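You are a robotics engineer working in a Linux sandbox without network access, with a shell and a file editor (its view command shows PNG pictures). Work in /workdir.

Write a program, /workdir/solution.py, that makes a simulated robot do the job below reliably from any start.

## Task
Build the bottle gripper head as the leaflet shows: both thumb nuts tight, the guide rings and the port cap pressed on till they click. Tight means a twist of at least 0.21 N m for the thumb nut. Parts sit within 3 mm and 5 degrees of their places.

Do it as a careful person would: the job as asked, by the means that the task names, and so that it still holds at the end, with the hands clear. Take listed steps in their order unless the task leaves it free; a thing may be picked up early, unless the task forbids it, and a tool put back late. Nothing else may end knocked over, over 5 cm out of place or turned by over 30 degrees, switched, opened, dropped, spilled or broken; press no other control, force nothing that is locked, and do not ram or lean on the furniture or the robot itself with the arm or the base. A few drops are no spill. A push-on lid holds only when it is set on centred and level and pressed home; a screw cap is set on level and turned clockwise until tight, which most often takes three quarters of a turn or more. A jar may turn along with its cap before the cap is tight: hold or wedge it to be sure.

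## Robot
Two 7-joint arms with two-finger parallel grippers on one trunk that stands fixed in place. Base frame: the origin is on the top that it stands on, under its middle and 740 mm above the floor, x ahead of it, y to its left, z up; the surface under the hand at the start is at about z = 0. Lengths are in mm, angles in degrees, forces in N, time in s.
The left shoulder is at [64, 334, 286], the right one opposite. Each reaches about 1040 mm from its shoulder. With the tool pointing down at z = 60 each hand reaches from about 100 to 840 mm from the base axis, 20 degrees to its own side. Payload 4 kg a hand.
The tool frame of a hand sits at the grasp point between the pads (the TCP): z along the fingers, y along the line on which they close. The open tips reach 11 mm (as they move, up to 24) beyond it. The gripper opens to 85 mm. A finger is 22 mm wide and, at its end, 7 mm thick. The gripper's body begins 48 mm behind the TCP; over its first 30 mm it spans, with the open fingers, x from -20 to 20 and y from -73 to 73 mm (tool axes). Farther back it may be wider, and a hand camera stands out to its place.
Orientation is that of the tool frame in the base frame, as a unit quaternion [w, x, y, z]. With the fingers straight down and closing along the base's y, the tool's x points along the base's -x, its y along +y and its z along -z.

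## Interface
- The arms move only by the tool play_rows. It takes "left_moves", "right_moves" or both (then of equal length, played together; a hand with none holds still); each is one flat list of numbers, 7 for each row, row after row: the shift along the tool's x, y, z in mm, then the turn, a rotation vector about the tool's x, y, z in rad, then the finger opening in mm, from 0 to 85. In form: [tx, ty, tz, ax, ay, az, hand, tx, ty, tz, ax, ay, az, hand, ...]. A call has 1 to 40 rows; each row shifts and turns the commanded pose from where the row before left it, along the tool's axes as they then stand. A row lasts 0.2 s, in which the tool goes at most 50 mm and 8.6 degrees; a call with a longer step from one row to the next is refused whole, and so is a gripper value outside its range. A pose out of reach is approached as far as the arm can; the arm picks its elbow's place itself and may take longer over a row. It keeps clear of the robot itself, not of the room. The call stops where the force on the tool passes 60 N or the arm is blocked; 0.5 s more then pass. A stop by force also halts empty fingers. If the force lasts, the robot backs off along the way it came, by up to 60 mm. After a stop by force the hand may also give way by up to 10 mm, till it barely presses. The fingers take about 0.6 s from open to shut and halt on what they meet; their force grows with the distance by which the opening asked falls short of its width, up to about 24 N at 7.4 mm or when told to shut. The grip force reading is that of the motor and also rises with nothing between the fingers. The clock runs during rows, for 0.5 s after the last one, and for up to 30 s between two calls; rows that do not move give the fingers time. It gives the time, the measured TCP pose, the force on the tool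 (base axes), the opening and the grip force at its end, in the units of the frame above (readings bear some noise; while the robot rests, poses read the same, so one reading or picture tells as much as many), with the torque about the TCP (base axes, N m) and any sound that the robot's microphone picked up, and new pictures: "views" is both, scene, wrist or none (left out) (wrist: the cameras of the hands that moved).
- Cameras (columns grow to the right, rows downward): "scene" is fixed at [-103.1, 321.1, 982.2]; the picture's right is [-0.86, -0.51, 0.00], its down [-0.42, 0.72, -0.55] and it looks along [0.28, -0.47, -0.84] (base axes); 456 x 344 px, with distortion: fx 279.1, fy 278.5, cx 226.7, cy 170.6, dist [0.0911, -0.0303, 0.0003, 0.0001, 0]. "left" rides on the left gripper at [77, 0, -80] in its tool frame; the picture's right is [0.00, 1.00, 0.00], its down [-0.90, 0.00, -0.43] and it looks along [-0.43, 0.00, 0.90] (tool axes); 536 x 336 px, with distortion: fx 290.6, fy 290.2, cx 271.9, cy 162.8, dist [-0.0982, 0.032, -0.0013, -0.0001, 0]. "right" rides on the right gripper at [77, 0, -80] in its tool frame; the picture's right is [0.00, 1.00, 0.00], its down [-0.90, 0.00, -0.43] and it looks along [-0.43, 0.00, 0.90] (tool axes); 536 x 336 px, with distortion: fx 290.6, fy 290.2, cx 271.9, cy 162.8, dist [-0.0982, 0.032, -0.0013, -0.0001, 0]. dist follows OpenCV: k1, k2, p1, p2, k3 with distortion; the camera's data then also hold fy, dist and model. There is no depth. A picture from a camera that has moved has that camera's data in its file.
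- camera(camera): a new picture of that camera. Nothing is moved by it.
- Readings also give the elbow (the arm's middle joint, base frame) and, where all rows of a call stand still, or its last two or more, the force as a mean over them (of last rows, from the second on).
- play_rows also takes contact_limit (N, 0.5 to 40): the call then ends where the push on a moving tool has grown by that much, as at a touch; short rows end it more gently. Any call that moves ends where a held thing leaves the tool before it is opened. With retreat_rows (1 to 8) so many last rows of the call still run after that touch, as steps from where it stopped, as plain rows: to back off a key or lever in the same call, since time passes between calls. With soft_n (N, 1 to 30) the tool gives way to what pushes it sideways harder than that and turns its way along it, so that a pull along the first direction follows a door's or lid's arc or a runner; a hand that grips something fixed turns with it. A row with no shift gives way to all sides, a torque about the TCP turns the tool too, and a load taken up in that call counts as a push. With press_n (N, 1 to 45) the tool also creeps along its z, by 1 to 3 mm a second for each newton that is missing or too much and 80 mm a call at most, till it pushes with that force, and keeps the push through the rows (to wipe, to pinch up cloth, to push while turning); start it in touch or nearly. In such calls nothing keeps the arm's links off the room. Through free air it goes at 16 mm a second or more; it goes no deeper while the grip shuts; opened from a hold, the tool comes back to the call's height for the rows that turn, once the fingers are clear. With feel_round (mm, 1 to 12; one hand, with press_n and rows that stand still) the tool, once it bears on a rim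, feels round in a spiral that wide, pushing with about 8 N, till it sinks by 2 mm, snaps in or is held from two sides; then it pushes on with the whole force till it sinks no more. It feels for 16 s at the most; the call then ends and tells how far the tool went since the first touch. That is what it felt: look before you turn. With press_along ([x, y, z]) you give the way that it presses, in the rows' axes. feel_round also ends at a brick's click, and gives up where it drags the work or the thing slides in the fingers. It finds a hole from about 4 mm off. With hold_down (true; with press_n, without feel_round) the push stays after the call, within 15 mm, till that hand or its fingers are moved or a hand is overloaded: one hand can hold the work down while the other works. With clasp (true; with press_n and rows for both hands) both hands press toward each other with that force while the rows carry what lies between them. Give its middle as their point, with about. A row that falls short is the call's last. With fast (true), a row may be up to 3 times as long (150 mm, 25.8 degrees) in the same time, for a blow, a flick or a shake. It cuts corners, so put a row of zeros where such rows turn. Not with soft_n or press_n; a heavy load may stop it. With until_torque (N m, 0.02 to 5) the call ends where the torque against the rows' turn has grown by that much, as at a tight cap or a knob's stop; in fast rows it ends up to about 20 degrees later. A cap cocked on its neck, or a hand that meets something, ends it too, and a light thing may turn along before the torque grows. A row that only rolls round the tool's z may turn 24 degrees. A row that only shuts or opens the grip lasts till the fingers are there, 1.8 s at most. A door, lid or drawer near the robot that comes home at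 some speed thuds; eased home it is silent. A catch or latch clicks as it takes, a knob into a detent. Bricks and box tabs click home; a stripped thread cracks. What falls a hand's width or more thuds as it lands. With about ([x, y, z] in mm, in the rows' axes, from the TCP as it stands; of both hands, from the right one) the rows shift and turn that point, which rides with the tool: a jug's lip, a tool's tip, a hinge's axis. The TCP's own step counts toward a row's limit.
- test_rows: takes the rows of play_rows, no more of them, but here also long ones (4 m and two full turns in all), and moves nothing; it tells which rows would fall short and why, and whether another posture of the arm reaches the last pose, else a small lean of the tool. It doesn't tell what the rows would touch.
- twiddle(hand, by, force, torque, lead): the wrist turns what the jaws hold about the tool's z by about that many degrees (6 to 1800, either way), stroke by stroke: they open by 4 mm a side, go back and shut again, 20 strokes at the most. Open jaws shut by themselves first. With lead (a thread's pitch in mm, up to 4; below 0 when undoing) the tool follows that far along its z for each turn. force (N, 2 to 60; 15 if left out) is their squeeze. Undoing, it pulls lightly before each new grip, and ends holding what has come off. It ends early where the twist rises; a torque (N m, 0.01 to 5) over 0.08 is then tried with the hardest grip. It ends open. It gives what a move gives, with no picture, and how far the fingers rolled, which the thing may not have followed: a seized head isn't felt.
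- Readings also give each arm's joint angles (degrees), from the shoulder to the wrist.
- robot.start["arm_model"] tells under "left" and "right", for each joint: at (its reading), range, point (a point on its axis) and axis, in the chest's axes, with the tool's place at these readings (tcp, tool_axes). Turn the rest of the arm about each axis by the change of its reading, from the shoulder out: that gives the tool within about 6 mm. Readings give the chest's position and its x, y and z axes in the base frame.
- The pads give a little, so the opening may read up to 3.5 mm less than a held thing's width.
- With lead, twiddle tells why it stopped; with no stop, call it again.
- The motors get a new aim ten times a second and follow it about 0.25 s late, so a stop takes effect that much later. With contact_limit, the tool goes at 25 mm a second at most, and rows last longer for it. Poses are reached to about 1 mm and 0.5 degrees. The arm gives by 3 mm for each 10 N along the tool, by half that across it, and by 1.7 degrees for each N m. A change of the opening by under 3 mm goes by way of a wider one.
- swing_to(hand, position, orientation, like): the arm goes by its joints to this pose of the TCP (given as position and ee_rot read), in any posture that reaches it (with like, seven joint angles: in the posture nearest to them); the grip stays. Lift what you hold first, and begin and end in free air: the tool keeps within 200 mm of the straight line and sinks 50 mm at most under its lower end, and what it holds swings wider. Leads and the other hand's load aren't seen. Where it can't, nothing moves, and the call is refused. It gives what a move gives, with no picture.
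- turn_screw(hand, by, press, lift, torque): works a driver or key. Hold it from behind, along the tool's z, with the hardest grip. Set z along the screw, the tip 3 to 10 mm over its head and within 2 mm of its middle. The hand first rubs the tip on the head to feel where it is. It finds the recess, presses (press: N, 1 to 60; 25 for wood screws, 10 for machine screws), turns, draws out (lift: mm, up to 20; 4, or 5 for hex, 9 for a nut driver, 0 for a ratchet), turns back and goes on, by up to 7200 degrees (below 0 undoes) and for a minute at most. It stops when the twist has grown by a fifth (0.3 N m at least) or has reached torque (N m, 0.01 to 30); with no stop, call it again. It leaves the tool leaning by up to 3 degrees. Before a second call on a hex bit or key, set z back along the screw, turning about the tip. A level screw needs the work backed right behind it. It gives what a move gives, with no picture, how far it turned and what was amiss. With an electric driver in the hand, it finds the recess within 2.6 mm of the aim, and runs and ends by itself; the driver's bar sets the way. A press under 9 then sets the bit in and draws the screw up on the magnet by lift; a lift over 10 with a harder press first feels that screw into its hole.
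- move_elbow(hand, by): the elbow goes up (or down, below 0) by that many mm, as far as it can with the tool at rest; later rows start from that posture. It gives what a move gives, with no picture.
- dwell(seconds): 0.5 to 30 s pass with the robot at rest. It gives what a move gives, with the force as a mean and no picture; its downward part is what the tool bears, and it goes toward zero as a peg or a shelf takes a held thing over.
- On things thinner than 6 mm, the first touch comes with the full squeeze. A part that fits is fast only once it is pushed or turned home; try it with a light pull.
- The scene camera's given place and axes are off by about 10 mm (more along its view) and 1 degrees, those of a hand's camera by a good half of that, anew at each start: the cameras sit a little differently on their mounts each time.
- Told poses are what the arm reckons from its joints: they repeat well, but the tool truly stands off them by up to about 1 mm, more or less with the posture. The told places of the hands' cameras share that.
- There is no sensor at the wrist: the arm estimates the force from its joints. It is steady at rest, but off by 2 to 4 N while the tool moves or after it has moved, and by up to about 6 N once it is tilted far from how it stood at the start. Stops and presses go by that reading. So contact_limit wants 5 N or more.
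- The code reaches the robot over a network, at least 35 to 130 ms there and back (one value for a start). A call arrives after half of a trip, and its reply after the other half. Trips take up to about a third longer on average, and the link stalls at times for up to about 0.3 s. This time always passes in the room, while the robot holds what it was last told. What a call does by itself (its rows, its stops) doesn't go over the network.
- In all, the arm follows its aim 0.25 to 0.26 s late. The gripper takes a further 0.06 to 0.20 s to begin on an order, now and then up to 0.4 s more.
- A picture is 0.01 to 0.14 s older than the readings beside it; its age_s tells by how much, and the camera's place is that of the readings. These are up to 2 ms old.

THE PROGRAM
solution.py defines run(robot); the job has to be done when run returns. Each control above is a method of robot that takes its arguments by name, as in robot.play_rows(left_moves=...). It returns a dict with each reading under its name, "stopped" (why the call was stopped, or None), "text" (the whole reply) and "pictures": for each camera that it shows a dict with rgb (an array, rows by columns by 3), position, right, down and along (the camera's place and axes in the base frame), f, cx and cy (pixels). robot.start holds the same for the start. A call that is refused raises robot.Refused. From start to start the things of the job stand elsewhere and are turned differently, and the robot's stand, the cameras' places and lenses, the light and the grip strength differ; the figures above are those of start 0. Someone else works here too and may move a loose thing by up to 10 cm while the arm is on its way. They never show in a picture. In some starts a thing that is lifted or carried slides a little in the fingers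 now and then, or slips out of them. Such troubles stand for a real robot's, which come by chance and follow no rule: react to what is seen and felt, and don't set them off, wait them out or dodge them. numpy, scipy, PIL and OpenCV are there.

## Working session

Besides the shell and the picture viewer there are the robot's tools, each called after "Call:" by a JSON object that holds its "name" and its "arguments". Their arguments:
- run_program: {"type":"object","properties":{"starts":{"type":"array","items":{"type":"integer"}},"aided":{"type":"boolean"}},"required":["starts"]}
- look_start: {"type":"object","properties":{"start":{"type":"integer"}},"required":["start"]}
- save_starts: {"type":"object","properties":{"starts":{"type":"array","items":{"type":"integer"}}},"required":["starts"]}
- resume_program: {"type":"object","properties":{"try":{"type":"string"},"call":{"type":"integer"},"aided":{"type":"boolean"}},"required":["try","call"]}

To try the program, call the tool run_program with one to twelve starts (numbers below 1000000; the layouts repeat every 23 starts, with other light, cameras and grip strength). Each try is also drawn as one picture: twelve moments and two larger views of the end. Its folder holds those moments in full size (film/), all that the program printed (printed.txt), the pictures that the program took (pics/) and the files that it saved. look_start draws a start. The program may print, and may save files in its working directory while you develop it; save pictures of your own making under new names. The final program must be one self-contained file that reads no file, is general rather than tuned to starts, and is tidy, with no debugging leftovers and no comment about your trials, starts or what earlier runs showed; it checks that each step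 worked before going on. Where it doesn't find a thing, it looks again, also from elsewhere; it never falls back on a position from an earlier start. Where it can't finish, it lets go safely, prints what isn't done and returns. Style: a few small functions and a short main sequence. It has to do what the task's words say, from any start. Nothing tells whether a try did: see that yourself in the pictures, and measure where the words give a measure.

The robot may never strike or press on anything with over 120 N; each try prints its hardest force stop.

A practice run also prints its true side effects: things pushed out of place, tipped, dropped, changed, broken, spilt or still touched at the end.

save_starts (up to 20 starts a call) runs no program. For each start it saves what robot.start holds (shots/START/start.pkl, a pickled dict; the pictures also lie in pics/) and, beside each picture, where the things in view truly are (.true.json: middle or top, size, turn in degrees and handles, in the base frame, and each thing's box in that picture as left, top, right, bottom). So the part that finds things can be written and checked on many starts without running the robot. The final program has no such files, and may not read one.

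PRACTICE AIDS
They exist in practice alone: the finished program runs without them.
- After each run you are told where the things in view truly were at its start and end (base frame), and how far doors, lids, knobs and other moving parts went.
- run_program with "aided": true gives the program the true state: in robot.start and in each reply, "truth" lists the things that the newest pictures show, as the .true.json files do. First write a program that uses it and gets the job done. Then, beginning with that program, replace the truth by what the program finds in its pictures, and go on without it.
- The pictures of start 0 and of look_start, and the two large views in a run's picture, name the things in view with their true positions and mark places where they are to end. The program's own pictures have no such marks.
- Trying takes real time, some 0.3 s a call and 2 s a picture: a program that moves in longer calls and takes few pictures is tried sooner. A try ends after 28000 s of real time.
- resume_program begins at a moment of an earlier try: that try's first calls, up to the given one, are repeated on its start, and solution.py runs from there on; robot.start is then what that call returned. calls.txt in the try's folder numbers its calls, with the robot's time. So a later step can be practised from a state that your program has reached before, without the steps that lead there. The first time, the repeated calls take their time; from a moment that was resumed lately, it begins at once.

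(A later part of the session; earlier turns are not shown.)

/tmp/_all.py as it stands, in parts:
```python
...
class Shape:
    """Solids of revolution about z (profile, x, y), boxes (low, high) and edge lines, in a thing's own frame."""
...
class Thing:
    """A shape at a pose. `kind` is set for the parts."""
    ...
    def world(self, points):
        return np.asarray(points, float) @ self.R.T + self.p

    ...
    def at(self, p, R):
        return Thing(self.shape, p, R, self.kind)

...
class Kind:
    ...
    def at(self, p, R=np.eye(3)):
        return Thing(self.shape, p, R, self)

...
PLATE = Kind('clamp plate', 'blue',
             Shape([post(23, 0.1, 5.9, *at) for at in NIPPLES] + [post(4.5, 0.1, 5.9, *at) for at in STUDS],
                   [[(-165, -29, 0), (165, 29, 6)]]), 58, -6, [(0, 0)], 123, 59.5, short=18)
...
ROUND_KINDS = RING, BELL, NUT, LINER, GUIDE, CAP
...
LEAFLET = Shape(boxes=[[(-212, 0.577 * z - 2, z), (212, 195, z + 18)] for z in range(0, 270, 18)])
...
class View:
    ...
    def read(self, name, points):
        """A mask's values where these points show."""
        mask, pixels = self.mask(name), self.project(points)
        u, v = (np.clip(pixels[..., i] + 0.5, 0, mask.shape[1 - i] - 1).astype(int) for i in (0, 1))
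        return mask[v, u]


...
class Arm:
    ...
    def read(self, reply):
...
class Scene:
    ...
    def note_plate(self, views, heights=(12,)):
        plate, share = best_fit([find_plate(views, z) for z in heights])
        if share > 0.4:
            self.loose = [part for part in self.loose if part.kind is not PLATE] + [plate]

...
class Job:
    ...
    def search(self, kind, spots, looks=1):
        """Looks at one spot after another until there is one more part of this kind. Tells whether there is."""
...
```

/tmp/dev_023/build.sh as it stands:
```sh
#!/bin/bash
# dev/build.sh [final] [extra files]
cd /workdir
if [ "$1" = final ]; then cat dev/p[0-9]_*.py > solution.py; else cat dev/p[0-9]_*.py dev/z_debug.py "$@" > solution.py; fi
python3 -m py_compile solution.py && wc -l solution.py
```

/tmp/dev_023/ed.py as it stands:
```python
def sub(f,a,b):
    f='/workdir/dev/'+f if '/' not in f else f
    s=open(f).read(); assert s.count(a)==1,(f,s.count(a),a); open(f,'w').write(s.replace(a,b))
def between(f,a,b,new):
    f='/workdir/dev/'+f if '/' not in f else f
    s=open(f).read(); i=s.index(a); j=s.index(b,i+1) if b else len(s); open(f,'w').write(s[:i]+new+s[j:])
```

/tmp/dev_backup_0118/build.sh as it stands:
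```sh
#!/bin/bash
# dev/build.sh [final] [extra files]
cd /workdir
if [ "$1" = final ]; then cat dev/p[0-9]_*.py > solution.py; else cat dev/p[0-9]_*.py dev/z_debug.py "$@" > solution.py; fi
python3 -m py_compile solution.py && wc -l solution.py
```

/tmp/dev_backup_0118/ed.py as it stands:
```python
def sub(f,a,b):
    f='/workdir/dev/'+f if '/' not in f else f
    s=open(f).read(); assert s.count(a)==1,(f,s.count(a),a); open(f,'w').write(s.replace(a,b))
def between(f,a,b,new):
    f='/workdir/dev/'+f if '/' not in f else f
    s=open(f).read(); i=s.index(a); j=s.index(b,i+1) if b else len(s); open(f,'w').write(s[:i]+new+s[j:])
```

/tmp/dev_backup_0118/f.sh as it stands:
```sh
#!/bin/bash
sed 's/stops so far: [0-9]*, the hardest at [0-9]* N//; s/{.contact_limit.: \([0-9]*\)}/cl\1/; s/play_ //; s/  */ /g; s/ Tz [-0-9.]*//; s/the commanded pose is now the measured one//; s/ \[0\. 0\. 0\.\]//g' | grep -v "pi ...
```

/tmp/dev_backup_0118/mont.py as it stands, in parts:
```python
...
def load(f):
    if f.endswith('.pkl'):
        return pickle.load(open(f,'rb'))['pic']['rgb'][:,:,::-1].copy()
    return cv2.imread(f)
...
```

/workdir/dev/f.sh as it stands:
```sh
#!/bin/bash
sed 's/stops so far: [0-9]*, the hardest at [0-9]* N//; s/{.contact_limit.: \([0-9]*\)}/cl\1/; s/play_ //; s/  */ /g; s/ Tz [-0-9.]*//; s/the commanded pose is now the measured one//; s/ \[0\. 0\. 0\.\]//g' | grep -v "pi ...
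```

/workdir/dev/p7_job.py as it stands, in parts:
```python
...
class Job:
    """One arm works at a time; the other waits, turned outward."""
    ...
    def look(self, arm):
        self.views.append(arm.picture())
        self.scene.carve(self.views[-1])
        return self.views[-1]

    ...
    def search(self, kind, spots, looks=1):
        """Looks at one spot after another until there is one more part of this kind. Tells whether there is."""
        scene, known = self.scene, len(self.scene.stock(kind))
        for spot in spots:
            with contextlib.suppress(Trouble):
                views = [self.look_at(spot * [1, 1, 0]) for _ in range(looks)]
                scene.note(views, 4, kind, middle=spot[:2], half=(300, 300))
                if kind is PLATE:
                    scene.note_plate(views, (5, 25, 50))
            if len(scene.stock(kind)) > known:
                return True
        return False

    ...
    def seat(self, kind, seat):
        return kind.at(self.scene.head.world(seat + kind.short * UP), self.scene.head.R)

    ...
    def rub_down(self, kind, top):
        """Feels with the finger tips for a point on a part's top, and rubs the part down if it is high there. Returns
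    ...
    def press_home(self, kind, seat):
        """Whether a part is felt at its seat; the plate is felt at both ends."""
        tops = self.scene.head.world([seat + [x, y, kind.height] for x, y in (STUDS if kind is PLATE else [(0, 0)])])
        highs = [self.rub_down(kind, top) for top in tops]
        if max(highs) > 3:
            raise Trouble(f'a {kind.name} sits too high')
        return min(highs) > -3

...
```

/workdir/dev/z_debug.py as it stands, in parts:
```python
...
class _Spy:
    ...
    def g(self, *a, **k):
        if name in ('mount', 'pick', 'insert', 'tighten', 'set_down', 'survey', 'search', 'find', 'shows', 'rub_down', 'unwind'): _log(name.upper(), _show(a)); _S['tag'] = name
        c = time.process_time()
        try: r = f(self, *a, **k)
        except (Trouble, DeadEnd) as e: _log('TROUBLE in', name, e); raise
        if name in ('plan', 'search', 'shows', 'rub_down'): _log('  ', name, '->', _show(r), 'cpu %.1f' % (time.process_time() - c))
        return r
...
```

View /workdir/view/a.png

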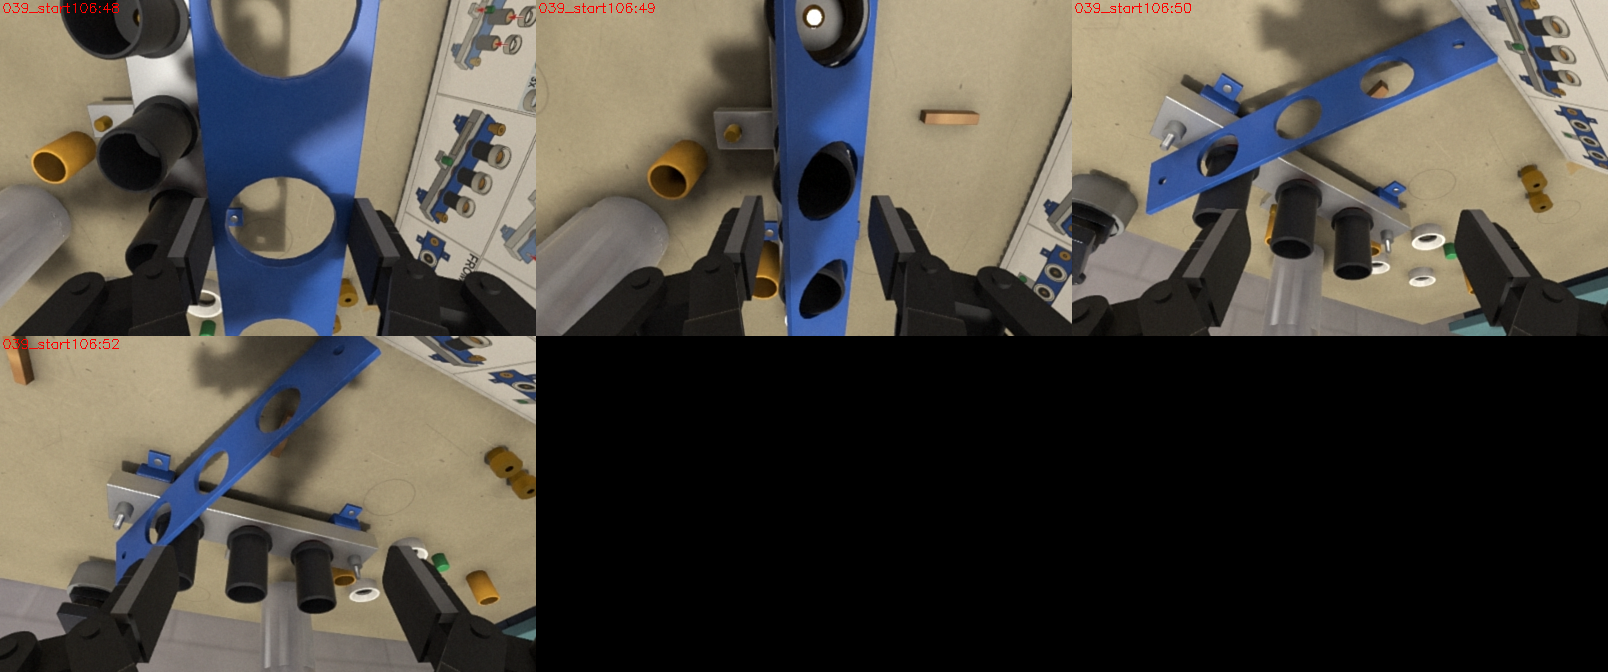

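```bash
cd /workdir; cat > /tmp/s1.py <<'E'
import glob,re
rows=[]
for f in sorted(glob.glob('runs/03[345689]_start*/log.txt')):
    L=open(f).read().split('\n'); cur=None
    nsl=sum('slipped' in l and 'TROUBLE' in l for l in L)
    for i,l in enumerate(L):
        m=re.search(r'PICK \(<clamp plate \[(.*?)\] \[(.*?)\]>, (\w+), <clamp plate \[(.*?)\] \[(.*?)\]',l)
        if m:
            p=[float(x) for x in m[1].split()]; a=[float(x) for x in m[2].split()]; g=[float(x) for x in m[4].split()]
            res='ok'; t0=float(l.split()[0]); tg=None
            for k in L[i+1:]:
                if ' f2' in k and tg is None and ' w 5' in k: tg=float(k.split()[0])
                if 'TROUBLE' in k: res=k.split('TROUBLE')[1][:70]+' after %.0f s'%(float(k.split()[0])-(tg or t0)); break
                if 'PICK' in k or 'RUB_DOWN' in k or ' plan ->' in k: break
            rows.append((f[5:-8],round(p[2]),round(a[2]),g[2],res))
import collections
for deep in (0,1):
    r=[x for x in rows if (x[1]>4)==deep]
    print('raised' if deep else 'flat',len(r),'slips',sum('slipped' in x[4] for x in r))
    for x in r:
        if x[4]!='ok': print('  ',x)
E
python3 /tmp/s1.py; grep -c "slipped" runs/03[34589]_start*/printed.txt | grep -v ":0"; cat runs/03[34589]_start*/printed.txt | grep slipped | sort | uniq -c
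```

```text
flat 28 slips 5
   ('034_start66', 0, 0, 21.0, ' in insert a clamp plate slipped out of the fingers after 15 s')
   ('035_start75', 1, 1, 20.2, ' in confirm a clamp plate is no longer where it was seen after 24 s')
   ('035_start75', 2, -3, 19.0, ' in confirm a clamp plate is no longer where it was seen after 10 s')
   ('038_start103', 0, 0, 21.0, ' in pick a clamp plate slipped out of the fingers after 10 s')
   ('039_start106', 0, 0, 20.7, ' in insert a clamp plate slipped out of the fingers after 5 s')
   ('039_start107', 0, 0, 21.0, ' in insert a clamp plate slipped out of the fingers after 13 s')
   ('039_start98', 0, 0, 21.0, ' in insert a clamp plate slipped out of the fingers after 4 s')
raised 68 slips 1
   ('033_start46', 12, 11, 9.1, ' in set_down something is in the way of setting a clamp plate down after 27 s')
   ('033_start50', 12, -10, 9.4, ' in set_down something is in the way of setting a clamp plate down after 34 s')
   ('033_start52', 13, 18, 8.1, ' in set_down something is in the way of setting a clamp plate down after 28 s')
   ('033_start52', 52, -7, 11.4, ' in confirm a clamp plate is no longer where it was seen after 23 s')
   ('033_start52', 6, 11, 15.0, ' in confirm a clamp plate is no longer where it was seen after 10 s')
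   ('033_start52', 15, -22, 6.3, ' in confirm a clamp plate is no longer where it was seen after 17 s')
   ('033_start52', 31, -20, -10.9, ' in confirm a clamp plate is no longer where it was seen after 17 s')
   ('034_start66', 9, -18, 11.6, ' in set_down a clamp plate slipped out of the fingers after 27 s')
   ('034_start66', 8, -15, 13.4, ' in pick the fingers did not get a clamp plate after 33 s')
   ('035_start75', 10, 15, 10.7, ' in pick the fingers did not get a clamp plate after 21 s')
   ('035_start75', 8, 11, 13.2, ' in confirm a clamp plate is no longer where it was seen after 11 s')
   ('035_start75', 12, -15, 10.3, ' in confirm a clamp plate is no longer where it was seen after 20 s')
   ('035_start75', 5, -8, 12.2, ' in confirm a clamp plate is no longer where it was seen after 12 s')
   ('035_start75', 6, -10, 21.0, ' in confirm a clamp plate is no longer where it was seen after 12 s')
   ('038_start98', 13, 20, 17.8, ' in confirm a clamp plate is no longer where it was seen after 19 s')
   ('039_start106', 12, 13, 15.6, ' in pick the fingers did not get a clamp plate after 20 s')
runs/033_start49/printed.txt:1
runs/033_start50/printed.txt:1
runs/033_start52/printed.txt:2
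runs/033_start56/printed.txt:1
runs/034_start58/printed.txt:1
runs/034_start59/printed.txt:1
runs/034_start60/printed.txt:1
runs/034_start61/printed.txt:1
runs/034_start63/printed.txt:2
runs/034_start65/printed.txt:1
runs/034_start66/printed.txt:2
runs/034_start69/printed.txt:1
runs/038_start103/printed.txt:1
runs/038_start89/printed.txt:1
runs/038_start91/printed.txt:1
runs/039_start106/printed.txt:2
runs/039_start107/printed.txt:3
runs/039_start108/printed.txt:1
runs/039_start113/printed.txt:1
runs/039_start98/printed.txt:1
      2 Trouble: a buffer ring slipped out of the fingers.
      7 Trouble: a clamp plate slipped out of the fingers.
     11 Trouble: a gripper bell slipped out of the fingers.
      1 Trouble: a guide ring slipped out of the fingers.
      5 Trouble: a thumb nut slipped out of the fingers.
```

```bash
cd /workdir; cat dev/fake.py dev/vlib.py; sed -n 180,190p runs/039_start106/calls.txt | cut -c1-200; ls dev
```

```text
"""kinematic stand-in robot for planner tests"""
class FakeRobot:
    class Refused(Exception): pass
    def __init__(s):
        s.start={'left_position':[456.6,-54.3,378.1],'left_ee_rot':[0,0,1,0],'left_grip_width':85.,'left_joint angles':[0]*7,'right_joint angles':[0]*7,'left_ft_torque':[0,0,0],'right_ft_torque':[0,0,0],'right_position':[435.1,-643.8,310.9],'right_ee_rot':[0,0,1,0],'right_grip_width':85.}
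def job_for(k):
    import os
    job=Job(FakeRobot()); f=f'/tmp/scene{k}.pkl'
    cams=stored(k); job.views=sum(survey_views(k,cams),[])
    for a,c in zip(job.arms,cams): a.camera=c
    if os.path.exists(f):
        d=pickle.load(open(f,'rb')); sc=job.scene
        sc.head=Thing(MANIFOLD,*d['head']); sc.fixed+=[Thing(LEAFLET,*x) for x in d['leaf']]; sc.loose=[KINDS[n].at(p,R) for n,p,R in d['loose']]; sc.clutter=d['clutter']
    else:
        job.take_in(np.vstack([c.pts for c in cams])); sc=job.scene
        pickle.dump(dict(head=(sc.head.p,sc.head.R),leaf=[(t.p,t.R) for t in sc.fixed[1:]],loose=[(t.kind.name,t.p,t.R) for t in sc.loose],clutter=sc.clutter),open(f,'wb'))
    L,R=job.arms; L.hand=Thing(None,*L.pose(L.mirrored(*SURVEY[-1]))); R.hand=Thing(None,*R.pose(R.mirrored(*SURVEY[0]))); job.busy=R
    return job
def job_at(run, n):
    """the scene as it was at a saved picture"""
    k=int(run.split('start')[1])%23; job=job_for(k); v=vload(f'/workdir/runs/{run}/v{n:03d}.pkl'); sc=job.scene
    sc.head,sc.loose=v.head,v.loose; sc.fixed[1:]=[Thing(LEAFLET,*x) for x in v.d['fixed']]
    for a in job.arms: a.hand=Thing(None,*a.pose(a.mirrored(90,360,400,180,0)))
    job.busy=job.arms[v.d['side']=='right']; job.busy.hand=v.hand
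    return job,v
def why(sc,arm,p,R,opening,load=None):
    hand=hand_spheres(opening); c=p+hand[:,:3]@R.T; j,l=arm.posture(p[None],R[None])
    names=['head','trunk','mast','leaf'][:2+len(sc.fixed)]+[t.kind.name for t in sc.loose]
    g=[(n,round(float((t.distance(c)-hand[:,3]).min()),1)) for n,t in zip(names,[sc.head,arm.trunk,*sc.fixed,*sc.loose])]
    return [x for x in g if x[1]<6],'links',[round(float(t.distance(l).min()-50)) for t in sc.fixed],'j',j[0].round()
"""dev helper: loads the program's pieces and stored views"""
import glob, pickle, json, time, sys, os
_src = ''.join(open(f).read() for f in sorted(glob.glob('/workdir/dev/p[0-9]_*.py')))
open('/tmp/_all.py', 'w').write(_src)
exec(compile(_src, '/tmp/_all.py', 'exec'))
np.set_printoptions(precision=2, suppress=True, linewidth=200)
TRUTH = json.load(open('/workdir/dev/truth.json'))
def load(f, cam):
    d = pickle.load(open(f, 'rb')); v = View(d['pic'], cam, Thing(None, d['p'], d['R']), d.get('width', 85.2)); v.name = f.split('/')[-1][:-4]; v.d = d; return v
def camera_from(x):
    c = Camera(); c.shift = np.array(x[:3]); c.twist = Rotation.from_rotvec(x[3:]).as_matrix(); return c
def survey_views(k, cams=None):
    d = glob.glob(f'/workdir/runs/00[678]_start{k}')[0]; cams = cams or [Camera(), Camera()]
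    return [[load(f'{d}/s{s}{i}.pkl', c) for i in range(8)] for s, c in zip('lr', cams)]
def overlay(things, v, cell=440, crop=True, gamma=.7, show_mask=None):
    uv = np.vstack([v.project(t.world(t.shape.edges(t.local(v.eye))[0])) for t in things])
    u = uv[(uv[:, 0] > 0) & (uv[:, 0] < 536) & (uv[:, 1] > 0) & (uv[:, 1] < 336)]
    if crop and len(u): c = (u.min(0) + u.max(0)) / 2; z = cell / ((u.max(0) - u.min(0)).max() + 24); size = (cell, cell)
    else: c = np.array([268, 168]); z = cell / 536; size = (cell, int(336 * z))
    A = np.array([[z, 0, size[0] / 2 - z * c[0]], [0, z, size[1] / 2 - z * c[1]]])
    im = (255 * (v.rgb / 255.) ** gamma).astype(np.uint8)
    if show_mask: im[~v.mask(show_mask), 0] //= 2
    im = cv2.warpAffine(im, A, size, flags=cv2.INTER_CUBIC)
    for p in u: cv2.circle(im, tuple(int(round(a)) for a in A @ [*p, 1]), 1, (0, 255, 255), -1)
    cv2.putText(im, getattr(v, 'name', ''), (2, 12), 0, .45, (255, 0, 0)); return im
def sheet(ims, cols, out='/workdir/view/a.png'):
    ims = list(ims)
    while len(ims) % cols: ims.append(np.zeros_like(ims[0]))
    cv2.imwrite(out, np.vstack([np.hstack(ims[i:i + cols]) for i in range(0, len(ims), cols)])[:, :, ::-1])
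KINDS={k.name:k for k in (RING,BELL,NUT,LINER,CAP,GUIDE,PLATE)}
def stored(k):
    S=pickle.load(open('/workdir/dev/cams.pkl','rb')); cams=[]
    for s in 'lr':
        c=Camera(); c.shift,c.twist,c.tint,c.pts=S[k,s]; cams.append(c)
    return cams
def hpr(R): return Rotation.from_matrix(R).as_euler('ZYX',degrees=True)
def vload(f):
    """a view saved by z_debug"""
    d=pickle.load(open(f,'rb')); pic=dict(d['pic']); pic['rgb']=cv2.imdecode(pic['rgb'],1); c=Camera(); c.shift,c.twist,c.tint=d['cam']
    v=View(pic,c,Thing(None,d['p'],d['R']),d['width']); v.name=f.split('/')[-1][:-4]; v.d=d
    v.held=d['held'] and KINDS[d['held'][0]].at(*d['held'][1:]).out_of(v.hand)
    v.head=d['head'] and Thing(Shape(*d['head'][2:]),*d['head'][:2]); v.loose=[KINDS[n].at(p,R) for n,p,R in d['loose']]
    return v
180 338.2 s play_rows
181 339.4 s play_rows
182 341.8 s play_rows
183 341.8 s camera
184 343.6 s play_rows
185 343.7 s camera
186 345.7 s play_rows
187 348.2 s play_rows
188 350.6 s play_rows
189 359.2 s play_rows
190 360.6 s play_rows
build.sh
cal3.npy
cams.pkl
d2.py
d3.py
dim.py
dry.py
ed.py
f.sh
fake.py
g2.py
geo.py
lg.sh
mlib.py
mont.py
old
p0_head.py
p1_shapes.py
p2_vision.py
p3_find.py
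p4_detect.py
p5_arm.py
p6_scene.py
p7_job.py
plib.py
probe1.py
probe2.py
probe3.py
truth.json
tw.py
vlib.py
x1.py
x2.py
x3.py
x4.py
x5.py
x6.py
x7.py
x8.py
x9.py
x_tip.py
xlib.py
z_debug.py
```

```bash
cd /workdir; python3 - <<'E'
exec(open('dev/ed.py').read())
sub('p7_job.py','''        """Whether a part is felt at its seat; the plate is felt at both ends."""
''','''        """Whether a part is felt at its seat. The plate is felt at both ends, and after a mishap first between two
        bells, since it may hang on their rims."""
        if kind is PLATE and self.whim:
            self.rub_down(kind, self.scene.head.world([41, 0, kind.entry - 11]))
''')
E
cat > dev/x_res.py <<'E'

def _run(robot):
    import base64
    d = pickle.loads(base64.b64decode(_BLOB))
    K = {k.name: k for k in (*ROUND_KINDS, PLATE)}
    job = Job(robot); sc = job.scene
    sc.head = Thing(Shape(*d['head'][2:]), *d['head'][:2]); sc.loose = [K[n].at(p, R) for n, p, R in d['loose']]
    sc.fixed += [Thing(LEAFLET, *x) for x in d['fixed']]; sc.clutter[:] = 0
    for a, c in zip(job.arms, d['cams']): a.camera.shift, a.camera.twist, a.camera.tint = c
    job.busy = job.arms[d['side'] == 'right']; job.busy.opening = job.busy.width
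    job.look(job.busy); job.whim = 0.5
    _experiment(job)
E
cat > dev/mkres.py <<'E'
"""mkres.py RUN n 'code' : builds a resume experiment from saved view n"""
import sys,pickle,base64,glob,subprocess
run,n,code=sys.argv[1:]
d=pickle.load(open(f'runs/{run}/v{int(n):03d}.pkl','rb')); cams={}
for f in sorted(glob.glob(f'runs/{run}/v*.pkl')):
    e=pickle.load(open(f,'rb')); cams[e['side']]=e['cam']
d={k:d[k] for k in ('head','loose','fixed','side')}; d['cams']=[cams['left'],cams['right']]
open('/tmp/x_blob.py','w').write('\n_BLOB=%r\ndef _experiment(job):\n    '%base64.b64encode(pickle.dumps(d))+code.replace('\\n','\n    ')+'\n')
subprocess.run(['dev/build.sh','dev','dev/x_res.py','/tmp/x_blob.py'])
E
python3 dev/mkres.py 039_start106 49 'print(job.press_home(PLATE, PLATE.seats[0])); job.look(job.busy); job.park()'
```

```text
1472 solution.pycat: dev: Is a directory
```

Call:
{"name": "resume_program", "arguments": {"try": "039_start106", "call": 185, "aided": true}}

```text
start 106: the program ran to its end; ended at 385 s after 13 calls; force stops 0; side effects: none; picture: runs/040_start106/film.png
truly, at the start (base frame, mm): buffer ring middle [95.0, 57.0, 4.0], turned -152.0 degrees; gripper bell middle [259.0, 81.0, 35.0], turned -92.0 degrees; rubber liner middle [147.0, -238.0, 26.0], turned -149.0 degrees; buffer ring middle [320.0, -5.0, 4.0], turned -84.0 degrees; gripper bell middle [139.0, -20.0, 35.0], turned 21.0 degrees; rubber liner middle [216.0, -359.0, 26.0], turned 1.0 degrees; buffer ring middle [180.0, 135.0, 4.0], turned -148.0 degrees; gripper bell middle [59.0, 190.0, 35.0], turned 118.0 degrees; rubber liner middle [233.0, -643.0, 26.0], turned 102.0 degrees; clamp plate middle [426.0, -47.0, 15.0], turned -98.0 degrees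; guide ring middle [135.0, -456.0, 10.0], turned -66.0 degrees; guide ring middle [262.0, -455.0, 10.0], turned -49.0 degrees; thumb nut middle [451.0, -438.0, 14.0], turned 98.0 degrees; thumb nut middle [435.0, -495.0, 14.0], turned -19.0 degrees; port cap middle [259.0, -525.0, 12.0], turned -172.0 degrees; leaflet middle [600.0, -248.0, 133.0], turned -92.0 degrees
truly, at the end (base frame, mm): gripper bell middle [264.0, -200.0, 88.0], turned -127.0 degrees; rubber liner middle [147.0, -238.0, 26.0], turned -149.0 degrees; buffer ring middle [266.0, -200.0, 49.0], turned -64.0 degrees; gripper bell middle [265.0, -118.0, 88.0], turned 46.0 degrees; rubber liner middle [216.0, -359.0, 26.0], turned 1.0 degrees; gripper bell middle [265.0, -283.0, 88.0], turned 128.0 degrees; rubber liner middle [233.0, -643.0, 26.0], turned 102.0 degrees; clamp plate middle [366.0, -106.0, 53.0], turned -23.0 degrees; guide ring middle [135.0, -456.0, 10.0], turned -66.0 degrees; guide ring middle [262.0, -455.0, 10.0], turned -49.0 degrees; guide ring middle [151.0, -578.0, 10.0], turned 72.0 degrees; thumb nut middle [451.0, -438.0, 14.0], turned 98.0 degrees; thumb nut middle [435.0, -495.0, 14.0], turned -19.0 degrees; port cap middle [259.0, -525.0, 12.0], turned -172.0 degrees; leaflet middle [602.0, -249.0, 133.0], turned -92.0 degrees
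Traceback (most recent call last):
  File "solution.py", line 1454, in run
    try: _run(_Spy(robot))
         ~~~~^^^^^^^^^^^^^
  File "solution.py", line 1468, in _run
    _experiment(job)
    ~~~~~~~~~~~^^^^^
  File "solution.py", line 1472, in _experiment
    print(job.press_home(PLATE, PLATE.seats[0])); job.look(job.busy); job.park()
          ~~~~~~~~~~~~~~^^^^^^^^^^^^^^^^^^^^^^^
  File "solution.py", line 1260, in press_home
    raise Trouble(f'a {kind.name} sits too high')
<run_path>.Trouble: a clamp plate sits too high

sim 385 s, real 105 s, cpu 1 s, calls 13
```

```bash
cd /workdir; cat runs/040_start106/log.txt | dev/f.sh 200 | head -30; python3 - <<'E'
import pickle,glob
for f in sorted(glob.glob('/workdir/runs/040_start106/v*.pkl')):
    d=pickle.load(open(f,'rb'))
    print([t for t in d['truth'] if 'plate' in str(t)])
E
```

```text
 0.0 RUB_DOWN (clamp plate, [ 264.9 -240.3 112. ])
 345.5 #2 r 3 [ 264.7 -197.6 172.9] [-89.6 0.2 0.5] w 16.0 F [ 0.3 -0.7 -0.5] j 7 4 -27 f0 
 346.7 #3 r 3 [ 264.5 -240.3 179.9] [-90.2 -0.2 0.2] w 16.0 F [ 0.2 -1.3 0. ] j 1 0 -22 f0 
 349.0 #4 r 13 cl6 [ 264.2 -240.6 153.7] [-90. -0. 0.] w 16.4 F [ 1.3 -1.3 1.1] j 2 4 -22 f0 STOP 
 357.6 #5 r 40 {'press_n': 8} [ 265.5 -239.8 153.2] [-89.8 0.1 0.1] w 15.6 F [-1.6 -2.1 7.6] j 2 4 -22 f0 
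 358.6 #6 r 2 [ 264.2 -240.2 175.2] [-90. 0.2 0.2] w 15.6 F [-0.3 -1. -1.5] j 2 1 -22 f0 
 358.6 rub_down -> 16.17 cpu 0.2
 358.6 RUB_DOWN (clamp plate, [265.4 -52.3 65.5])
 360.9 #7 r 7 [266.1 -52.3 179.8] [-90. -0. -0.3] w 15.6 F [ 1.4 0.1 -0.8] j 28 18 -31 f0 
 363.3 #8 r 25 cl6 [266.9 -51.6 153.4] [-90. -0. -0.3] w 15.6 F [1.1 0. 1.6] j 30 21 -30 f0 STOP 
 371.9 #9 r 40 {'press_n': 8} [265.8 -52.5 101.1] [-90.4 -0.2 0.2] w 15.6 F [ 1. -0.6 0.7] j 34 26 -26 f0 
 373.4 #10 r 4 [265.7 -52.2 179.5] [-89.8 -0.3 0.3] w 15.6 F [ 0.9 1.4 -1.2] j 28 17 -32 f0 
 373.4 rub_down -> 10.57 cpu 0.2
 373.4 RUB_DOWN (clamp plate, [ 264.7 -346.3 65.5])
 377.8 #11 r 18 [ 267.1 -347.6 181.8] [150. 6.8 0.6] w 15.6 F [ 1.2 0.1 -1.5] j -5 2 3 f0 
 383.4 #12 r 25 cl6 [ 267.6 -347.5 83.7] [150. 7.2 -0.1] w 15.6 F [ 1.2 -1.4 -0.4] j -7 18 2 f0 
 384.8 #13 r 4 [ 266.6 -348.4 179.6] [150. 6.9 -0.1] w 15.6 F [-0.5 -0.4 -3.6] j -6 2 4 f0 
 384.8 rub_down -> -7.98 cpu 0.3
 384.8 Traceback (most recent call last):
 File "solution.py", line 1454, in run
 try: _run(_Spy(robot))
 ~~~~^^^^^^^^^^^^^
 File "solution.py", line 1468, in _run
 _experiment(job)
 ~~~~~~~~~~~^^^^^
 File "solution.py", line 1472, in _experiment
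 print(job.press_home(PLATE, PLATE.seats[0])); job.look(job.busy); job.park()
 ~~~~~~~~~~~~~~^^^^^^^^^^^^^^^^^^^^^^^
 File "solution.py", line 1260, in press_home
 raise Trouble(f'a {kind.name} sits too high')
[{'name': 'clamp plate', 'centre': [271.0, -200.0, 117.0], 'size': [330.0, 58.0, 6.0], 'yaw': -90.0, 'tilt': 42, 'foot_top_z': [95.0, 139.0]}]
```

View /workdir/runs/040_start106/film.png

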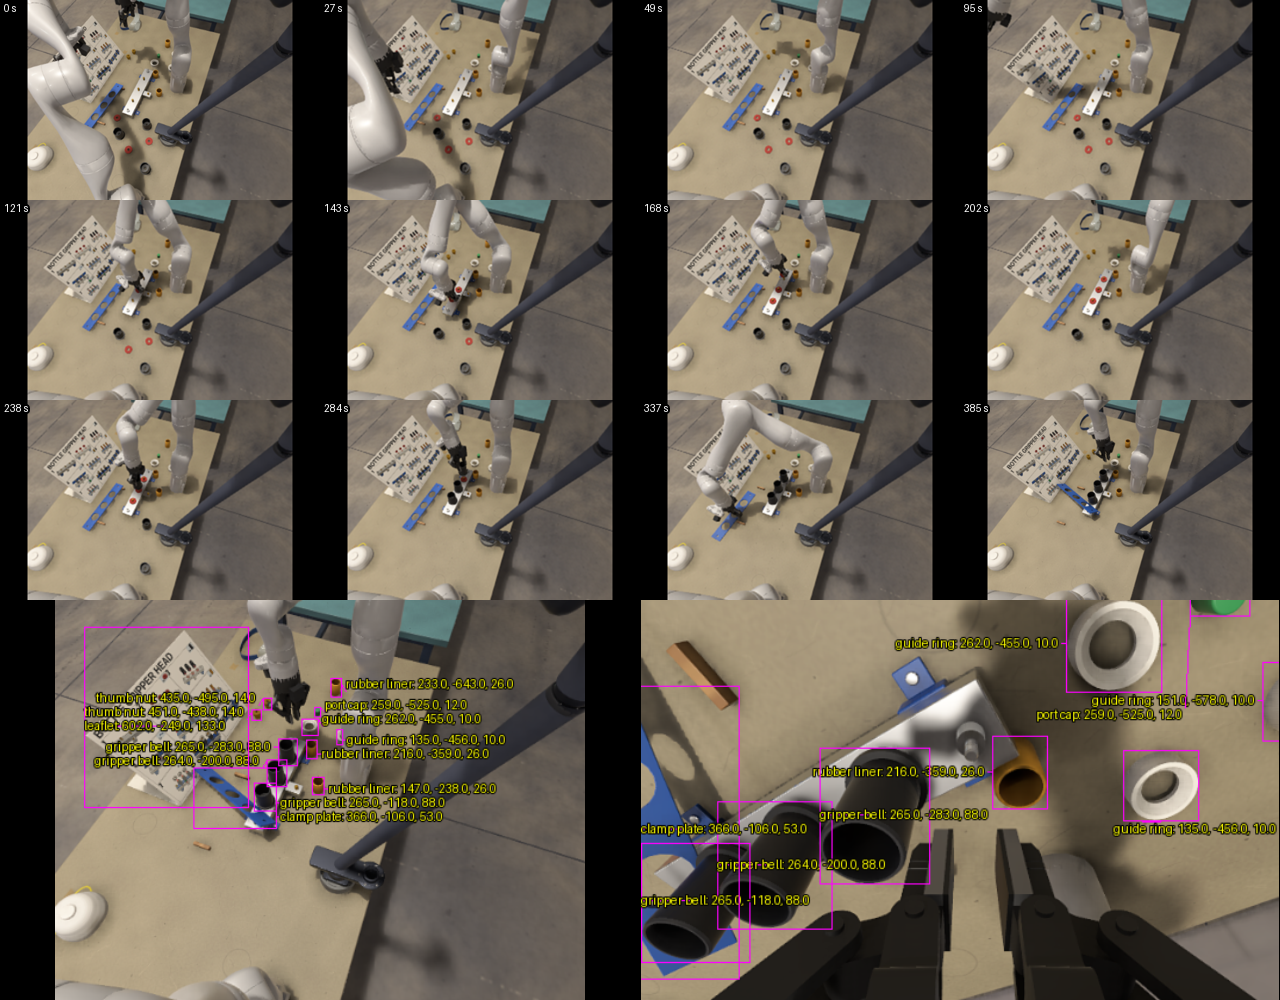

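```bash
cd /workdir; python3 - <<'E'
exec(open('dev/ed.py').read())
sub('p7_job.py','''        if kind is PLATE and self.whim:
            self.rub_down(kind, self.scene.head.world([41, 0, kind.entry - 11]))
''','''        if kind is PLATE and self.whim and self.rub_down(kind, self.scene.head.world([41, 0, kind.entry - 11])) > 3:
            return False
''')
sub('p7_job.py','scene.note_plate(views, (5, 25, 50))','scene.note_plate(views, (5, 25, 50, PLATE.entry))')
E
sed -i "s#\['dev/build.sh','dev',#['dev/build.sh',#" dev/mkres.py
python3 dev/mkres.py 039_start106 49 'job.missing=PLATE.at([354,-200,178])\nfor k in range(1,4):\n    job.whim=.5*k\n    try: job.put_on(PLATE, PLATE.seats[0]); break\n    except Trouble as e: print(e); job.missing=e.lost or job.missing\njob.park()'
```

```text
1477 solution.py
```

Call:
{"name": "resume_program", "arguments": {"try": "039_start106", "call": 185, "aided": true}}

```text
start 106: the program ran to its end; ended at 616 s after 78 calls; force stops 0; side effects: none; picture: runs/041_start106/film.png
truly, at the start (base frame, mm): buffer ring middle [95.0, 57.0, 4.0], turned -152.0 degrees; gripper bell middle [259.0, 81.0, 35.0], turned -92.0 degrees; rubber liner middle [147.0, -238.0, 26.0], turned -149.0 degrees; buffer ring middle [320.0, -5.0, 4.0], turned -84.0 degrees; gripper bell middle [139.0, -20.0, 35.0], turned 21.0 degrees; rubber liner middle [216.0, -359.0, 26.0], turned 1.0 degrees; buffer ring middle [180.0, 135.0, 4.0], turned -148.0 degrees; gripper bell middle [59.0, 190.0, 35.0], turned 118.0 degrees; rubber liner middle [233.0, -643.0, 26.0], turned 102.0 degrees; clamp plate middle [426.0, -47.0, 15.0], turned -98.0 degrees; guide ring middle [135.0, -456.0, 10.0], turned -66.0 degrees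; guide ring middle [262.0, -455.0, 10.0], turned -49.0 degrees; thumb nut middle [451.0, -438.0, 14.0], turned 98.0 degrees; thumb nut middle [435.0, -495.0, 14.0], turned -19.0 degrees; port cap middle [259.0, -525.0, 12.0], turned -172.0 degrees; leaflet middle [600.0, -248.0, 133.0], turned -92.0 degrees
truly, at the end (base frame, mm): gripper bell middle [264.0, -200.0, 88.0], turned -128.0 degrees; rubber liner middle [147.0, -238.0, 26.0], turned -149.0 degrees; gripper bell middle [265.0, -118.0, 88.0], turned 31.0 degrees; rubber liner middle [400.0, -122.0, 26.0], turned -109.0 degrees; gripper bell middle [264.0, -282.0, 88.0], turned 127.0 degrees; rubber liner middle [233.0, -643.0, 26.0], turned 102.0 degrees; clamp plate middle [340.0, -204.0, 14.0], turned -91.0 degrees; guide ring middle [135.0, -456.0, 10.0], turned -66.0 degrees; guide ring middle [262.0, -455.0, 10.0], turned -49.0 degrees; guide ring middle [151.0, -578.0, 10.0], turned 72.0 degrees; thumb nut middle [451.0, -438.0, 14.0], turned 98.0 degrees; thumb nut middle [435.0, -495.0, 14.0], turned -19.0 degrees; port cap middle [259.0, -525.0, 12.0], turned -172.0 degrees
a rubber liner is no longer where it was seen
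a clamp plate cannot be gripped where it is
the fingers did not get a clamp plate
sim 616 s, real 426 s, cpu 157 s, calls 78
```

```bash
cd /workdir; cat runs/041_start106/log.txt | dev/f.sh 200 | head -70; python3 - <<'E'
import pickle,glob
for f in sorted(glob.glob('/workdir/runs/041_start106/v*.pkl')):
    d=pickle.load(open(f,'rb'))
    print([t for t in d['truth'] if 'plate' in str(t)])
E
```

```text
 0.0 SHOWS (clamp plate, [ 0. 0. 59.5])
 0.0 presence 1.24
 0.0 shows -> True cpu 0.5
 0.0 RUB_DOWN (clamp plate, [ 264.9 -240.3 112. ])
 346.1 #3 r 3 [ 264.6 -197.6 173. ] [-89.6 0.2 0.5] w 16.0 F [-0.1 -0.9 -0.9] j 7 4 -27 f0 
 347.4 #4 r 3 [ 264.8 -240.6 179.5] [-90.1 -0.1 0.1] w 16.0 F [ 1. -0.5 -0.9] j 1 0 -22 f0 
 349.7 #5 r 13 cl6 [ 264.1 -240.7 153.7] [-90. -0. 0.] w 16.4 F [ 0.1 -1.9 3.6] j 2 4 -22 f0 STOP 
 358.3 #6 r 40 {'press_n': 8} [ 265.1 -239.8 153.2] [-89.8 0. 0.2] w 16.0 F [-2.1 -0.6 10.2] j 2 4 -22 f0 
 359.3 #7 r 2 [ 264.2 -240.8 175.8] [-90. -0. 0.2] w 16.0 F [ 2.3 0.2 -1.3] j 1 0 -22 f0 
 359.3 rub_down -> 16.17 cpu 0.2
 359.3 SEARCH (clamp plate, ([ 354. -200. 178.], [ 354. -200. 178.]))
 362.1 #8 r 11 [ 337.5 -206.1 232.9] [-160.2 -9.9 -0. ] w 16.0 F [-0.3 0.4 -0.6] j 0 -2 -23 f0 
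 363.9 #9 r 3 [ 337.2 -206. 232.8] [-160.1 -9.9 -0. ] w 85.0 F [-0.2 0.4 -0.3] j 1 -2 -23 f0 
 367.1 #11 r 13 [ 361.3 -242.1 230.5] [100. 4.9 0.4] w 85.0 F [-0.2 -1.6 -2.2] j -2 7 -14 f0 
 377.0 #13 r 18 [ 375.5 -163.2 231.1] [-119.9 5. 0.2] w 85.0 F [ 1.3 -0.4 -1.2] j -0 19 -40 f0 
 380.4 #15 r 13 [ 430.8 -265.1 211.5] [139.9 20.1 -0. ] w 85.0 F [0.3 0.2 0.9] j -11 27 -16 f0 
 380.4 search -> False cpu 11.3
 380.4 FIND (clamp plate)
 380.4 SEARCH (clamp plate, ([ 354. -200. 178.]))
 389.3 #17 r 13 [ 403.4 -112.9 211.6] [-119.8 19.8 0.1] w 85.0 F [ 0.9 0.8 -2.6] j 16 37 -36 f0 
 389.3 search -> False cpu 3.5
 389.3 SEARCH (clamp plate, ([ 150 -250 0], [ 400 -250 0], [150 0 0], [400 0 0], [ 150 -500 0], [ 400 -500 0], [-100 -250 0], [ 650 -250 0]))
 395.6 #19 r 11 [ 244.7 -284. 212.3] [159.7 19.6 0. ] w 85.0 F [ 1.4 -0.7 -1.8] j -18 6 -21 f0 
 401.1 #21 r 5 [ 432.7 -277.1 229.3] [140.1 5.4 0.3] w 85.0 F [ 0.2 1.1 -1.3] j -8 18 -16 f0 
 407.9 #23 r 13 [199.2 87.6 211.9] [-120.1 19.9 0.2] w 85.0 F [ 1.9 -0.1 -0.8] j 48 44 -42 f0 
 407.9 search -> True cpu 10.3
 407.9 plan -> (<rubber liner [ 216.3 -358.2 0. ]>, left, <rubber liner [ 0. 0. 60.5] [180. 0. 180.]>, <rubber liner [ 400. -120. 0.]>) cpu 40.1
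 407.9 plan -> (<rubber liner [ 216.3 -358.2 0. ]>, left, <rubber liner [ 0. 0. 60.5] [180. 0. 180.]>, <rubber liner [ 400. -120. 0.]>) cpu 47.5
 407.9 PICK (<rubber liner [ 216.3 -358.2 0. ]>, left, <rubber liner [ 0. 0. 60.5] [180. 0. 180.]>)
 444.3 #25 r 29 [ 61.7 -690.9 399.7] [90.1 0.1 -0.2] w 85.0 F [-0.6 1. -1.1] j -78 6 14 f0 
 445.9 #26 l 3 [ 21.7 674.4 450.9] [-130.2 -4.8 -0. ] w 47.2 F [-0.6 0.2 -1.1] j -56 2 47 f0 
 455.0 #27 l 40 [ 216.9 -357.3 129.1] [-179.8 0.1 -0.2] w 47.2 F [ 0.3 1.4 -1.2] j 78 68 4 f0 
 455.0 fit in confirm <rubber liner [ 216.3 -358.2 0. ]> moved [-0.7 -1.7 0. ] share 0.22
 455.0 TROUBLE in confirm a rubber liner is no longer where it was seen
 455.0 TROUBLE in pick a rubber liner is no longer where it was seen
 455.0 SHOWS (clamp plate, [ 0. 0. 59.5])
 455.0 presence 0.00
 459.1 #30 l 12 [ 250.9 -186.3 299.5] [139.6 -9.8 0.3] w 47.2 F [ 1.3 1.2 -1.9] j 70 28 -4 f0 
 460.7 #31 l 3 [ 250.8 -186.3 299.5] [139.6 -9.8 0.3] w 85.0 F [ 0.7 1.2 -1.5] j 70 28 -4 f0 
 460.7 presence 1.36
 460.7 shows -> True cpu 1.1
 460.7 RUB_DOWN (clamp plate, [ 264.9 -240.3 112. ])
 463.1 #33 l 3 [ 250.8 -186.3 299.5] [139.6 -9.8 0.3] w 16.4 F [ 1.1 0.5 -0.9] j 70 28 -4 f0 
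 465.2 #34 l 8 [ 266.4 -240.3 178.1] [90.4 -0. -0.2] w 16.4 F [ 0.4 1. -0.6] j 64 47 -14 f0 
 468.2 #35 l 13 cl6 [ 266.6 -240.5 144.7] [90. -0.2 -0.6] w 16.0 F [ 2.2 -0.1 -0.1] j 64 49 -14 f3 STOP 
 469.3 #36 l 40 {'press_n': 8} [ 269.7 -240.2 143.6] [90. 0.2 -0.8] w 17.6 F [ 3.4 1.6 -1.3] j 64 49 -14 f1 STOP stopped in row 3 (left hand): the held thing left the tool; 
 470.2 #37 l 2 [ 264.4 -241. 179.4] [89.8 -0.2 0.2] w 16.4 F [ 0.5 0.7 -0.6] j 64 47 -15 f0 
 470.2 rub_down -> 6.57 cpu 0.2
 470.2 SEARCH (rubber liner, ([ 216.3 -358.2 0. ], [ 216.3 -358.2 0. ]))
 472.1 #38 l 6 [ 226.5 -341.6 232.9] [60.2 -9.7 0. ] w 16.4 F [ 2.3 0.2 -0.8] j 67 56 -23 f0 
 473.9 #39 l 3 [ 226.1 -341.3 233.6] [60.2 -9.7 -0.1] w 85.0 F [ 0.1 0.8 -0.9] j 67 56 -23 f0 
 479.4 #41 l 24 [ 237.7 -322.1 231. ] [-120. 5.1 0.1] w 85.0 F [ 0.4 0.3 -1.2] j 75 54 8 f0 
 479.4 search -> True cpu 5.5
 479.4 plan -> (<rubber liner [ 215.4 -361. 0. ]>, left, <rubber liner [14.4 0. 60.7] [180. -14. 180.]>, <rubber liner [ 400. -120. 0.]>) cpu 38.4
 479.4 plan -> (<rubber liner [ 215.4 -361. 0. ]>, left, <rubber liner [14.4 0. 60.7] [180. -14. 180.]>, <rubber liner [ 400. -120. 0.]>) cpu 46.4
 479.4 PICK (<rubber liner [ 215.4 -361. 0. ]>, left, <rubber liner [14.4 0. 60.7] [180. -14. 180.]>)
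 511.1 #43 l 3 [ 237.7 -322. 230.8] [-120.1 4.9 0.1] w 47.2 F [ 0.8 1.8 -1.5] j 75 54 8 f0 
 514.8 #44 l 13 [ 215.6 -361.4 132. ] [-159.7 14.4 -0.1] w 47.2 F [-0.3 1.2 -0.7] j 70 68 -4 f0 
 514.8 fit in confirm <rubber liner [ 215.4 -361. 0. ]> moved [-1.1 2.4 0. ] share 0.43
 517.0 #46 l 1 {'contact_limit': 14.0} [ 215.7 -358.2 97.6] [-160. 14.1 -0. ] w 47.2 F [ 0.4 1. -1.2] j 70 68 -4 f0 
 518.9 #47 l 1 {'contact_limit': 12.0} [ 215.1 -358.2 62.5] [-160.2 13.6 -0.1] w 47.2 F [1.1 1.9 0. ] j 70 70 -4 f0 
 520.3 #48 l 3 [ 215.1 -358.1 62.7] [-160.2 13.6 -0.1] w 36.3 F [-0.1 1.4 0.6] j 70 70 -4 f22 
 521.5 #49 l 3 [ 214.3 -358.2 132.1] [-160.1 14. 0.2] w 36.3 F [ 0.5 1.1 -0.7] j 70 66 -4 f22 
 521.5 SET_DOWN (left, (<rubber liner [ 400. -120. 0.]>))
 527.1 #50 l 24 [ 400.2 -121.2 132.5] [90. 13.6 0. ] w 36.3 F [-0.4 1. -1.4] j 47 54 -23 f22 
 530.2 #51 l 2 cl10 [ 399.5 -120.6 70.4] [89.5 13.6 0.1] w 36.3 F [ 0.3 0.1 -1.7] j 47 58 -22 f22 
 531.4 #52 l 3 cl6 [ 400.5 -121.3 62.6] [90. 13.6 0. ] w 36.3 F [-0.5 0.3 1. ] j 47 59 -22 f22 
 532.7 #53 l 3 [ 400.5 -121.2 62.3] [90. 13.6 0. ] w 46.4 F [0. 0.4 0. ] j 47 59 -22 f0 
 533.9 #54 l 3 [ 400.5 -121.3 132.5] [90. 13.6 0. ] w 46.8 F [-0.6 1.2 -1.6] j 47 54 -23 f0 
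 533.9 TROUBLE in plan a clamp plate cannot be gripped where it is
[{'name': 'clamp plate', 'centre': [271.0, -200.0, 117.0], 'size': [330.0, 58.0, 6.0], 'yaw': -90.0, 'tilt': 42, 'foot_top_z': [95.0, 139.0]}]
[{'name': 'clamp plate', 'centre': [271.0, -200.0, 117.0], 'size': [330.0, 58.0, 6.0], 'yaw': -90.0, 'tilt': 42, 'foot_top_z': [95.0, 139.0]}]
[{'name': 'clamp plate', 'centre': [276.0, -200.0, 115.0], 'size': [330.0, 58.0, 6.0], 'yaw': -90.0, 'tilt': 55, 'foot_top_z': [89.0, 141.0]}]
[{'name': 'clamp plate', 'centre': [276.0, -200.0, 115.0], 'size': [330.0, 58.0, 6.0], 'yaw': -90.0, 'tilt': 55, 'foot_top_z': [89.0, 141.0]}]
[{'name': 'clamp plate', 'centre': [276.0, -200.0, 115.0], 'size': [330.0, 58.0, 6.0], 'yaw': -90.0, 'tilt': 55, 'foot_top_z': [89.0, 141.0]}]
[{'name': 'clamp plate', 'centre': [276.0, -200.0, 115.0], 'size': [330.0, 58.0, 6.0], 'yaw': -90.0, 'tilt': 55, 'foot_top_z': [89.0, 141.0]}]
[{'name': 'clamp plate', 'centre': [276.0, -200.0, 115.0], 'size': [330.0, 58.0, 6.0], 'yaw': -90.0, 'tilt': 55, 'foot_top_z': [89.0, 141.0]}]
[{'name': 'clamp plate', 'centre': [276.0, -200.0, 115.0], 'size': [330.0, 58.0, 6.0], 'yaw': -90.0, 'tilt': 55, 'foot_top_z': [89.0, 141.0]}]
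[{'name': 'clamp plate', 'centre': [276.0, -200.0, 115.0], 'size': [330.0, 58.0, 6.0], 'yaw': -90.0, 'tilt': 55, 'foot_top_z': [89.0, 141.0]}]
[{'name': 'clamp plate', 'centre': [276.0, -200.0, 115.0], 'size': [330.0, 58.0, 6.0], 'yaw': -90.0, 'tilt': 55, 'foot_top_z': [89.0, 141.0]}]
[{'name': 'clamp plate', 'centre': [276.0, -200.0, 115.0], 'size': [330.0, 58.0, 6.0], 'yaw': -90.0, 'tilt': 55, 'foot_top_z': [89.0, 141.0]}]
[{'name': 'clamp plate', 'centre': [276.0, -200.0, 115.0], 'size': [330.0, 58.0, 6.0], 'yaw': -90.0, 'tilt': 55, 'foot_top_z': [89.0, 141.0]}]
[{'name': 'clamp plate', 'centre': [276.0, -200.0, 115.0], 'size': [330.0, 58.0, 6.0], 'yaw': -90.0, 'tilt': 55, 'foot_top_z': [89.0, 141.0]}]
[{'name': 'clamp plate', 'centre': [341.0, -204.0, 14.0], 'size': [330.0, 58.0, 6.0], 'yaw': -91.0, 'tilt': 172, 'foot_top_z': [5.0, 23.0]}]
[{'name': 'clamp plate', 'centre': [341.0, -204.0, 14.0], 'size': [330.0, 58.0, 6.0], 'yaw': -91.0, 'tilt': 172, 'foot_top_z': [5.0, 23.0]}]
[{'name': 'clamp plate', 'centre': [341.0, -204.0, 14.0], 'size': [330.0, 58.0, 6.0], 'yaw': -91.0, 'tilt': 172, 'foot_top_z': [5.0, 23.0]}]
[{'name': 'clamp plate', 'centre': [341.0, -204.0, 14.0], 'size': [330.0, 58.0, 6.0], 'yaw': -91.0, 'tilt': 172, 'foot_top_z': [5.0, 23.0]}]
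[{'name': 'clamp plate', 'centre': [341.0, -204.0, 14.0], 'size': [330.0, 58.0, 6.0], 'yaw': -91.0, 'tilt': 172, 'foot_top_z': [5.0, 23.0]}]
[{'name': 'clamp plate', 'centre': [341.0, -204.0, 14.0], 'size': [330.0, 58.0, 6.0], 'yaw': -91.0, 'tilt': 172, 'foot_top_z': [5.0, 23.0]}]
[{'name': 'clamp plate', 'centre': [341.0, -204.0, 14.0], 'size': [330.0, 58.0, 6.0], 'yaw': -91.0, 'tilt': 172, 'foot_top_z': [5.0, 23.0]}]
[{'name': 'clamp plate', 'centre': [341.0, -204.0, 14.0], 'size': [330.0, 58.0, 6.0], 'yaw': -91.0, 'tilt': 172, 'foot_top_z': [5.0, 23.0]}]
[{'name': 'clamp plate', 'centre': [341.0, -204.0, 14.0], 'size': [330.0, 58.0, 6.0], 'yaw': -91.0, 'tilt': 172, 'foot_top_z': [5.0, 23.0]}]
[{'name': 'clamp plate', 'centre': [341.0, -204.0, 14.0], 'size': [330.0, 58.0, 6.0], 'yaw': -91.0, 'tilt': 172, 'foot_top_z': [5.0, 23.0]}]
[{'name': 'clamp plate', 'centre': [341.0, -204.0, 14.0], 'size': [330.0, 58.0, 6.0], 'yaw': -91.0, 'tilt': 172, 'foot_top_z': [5.0, 23.0]}]
```

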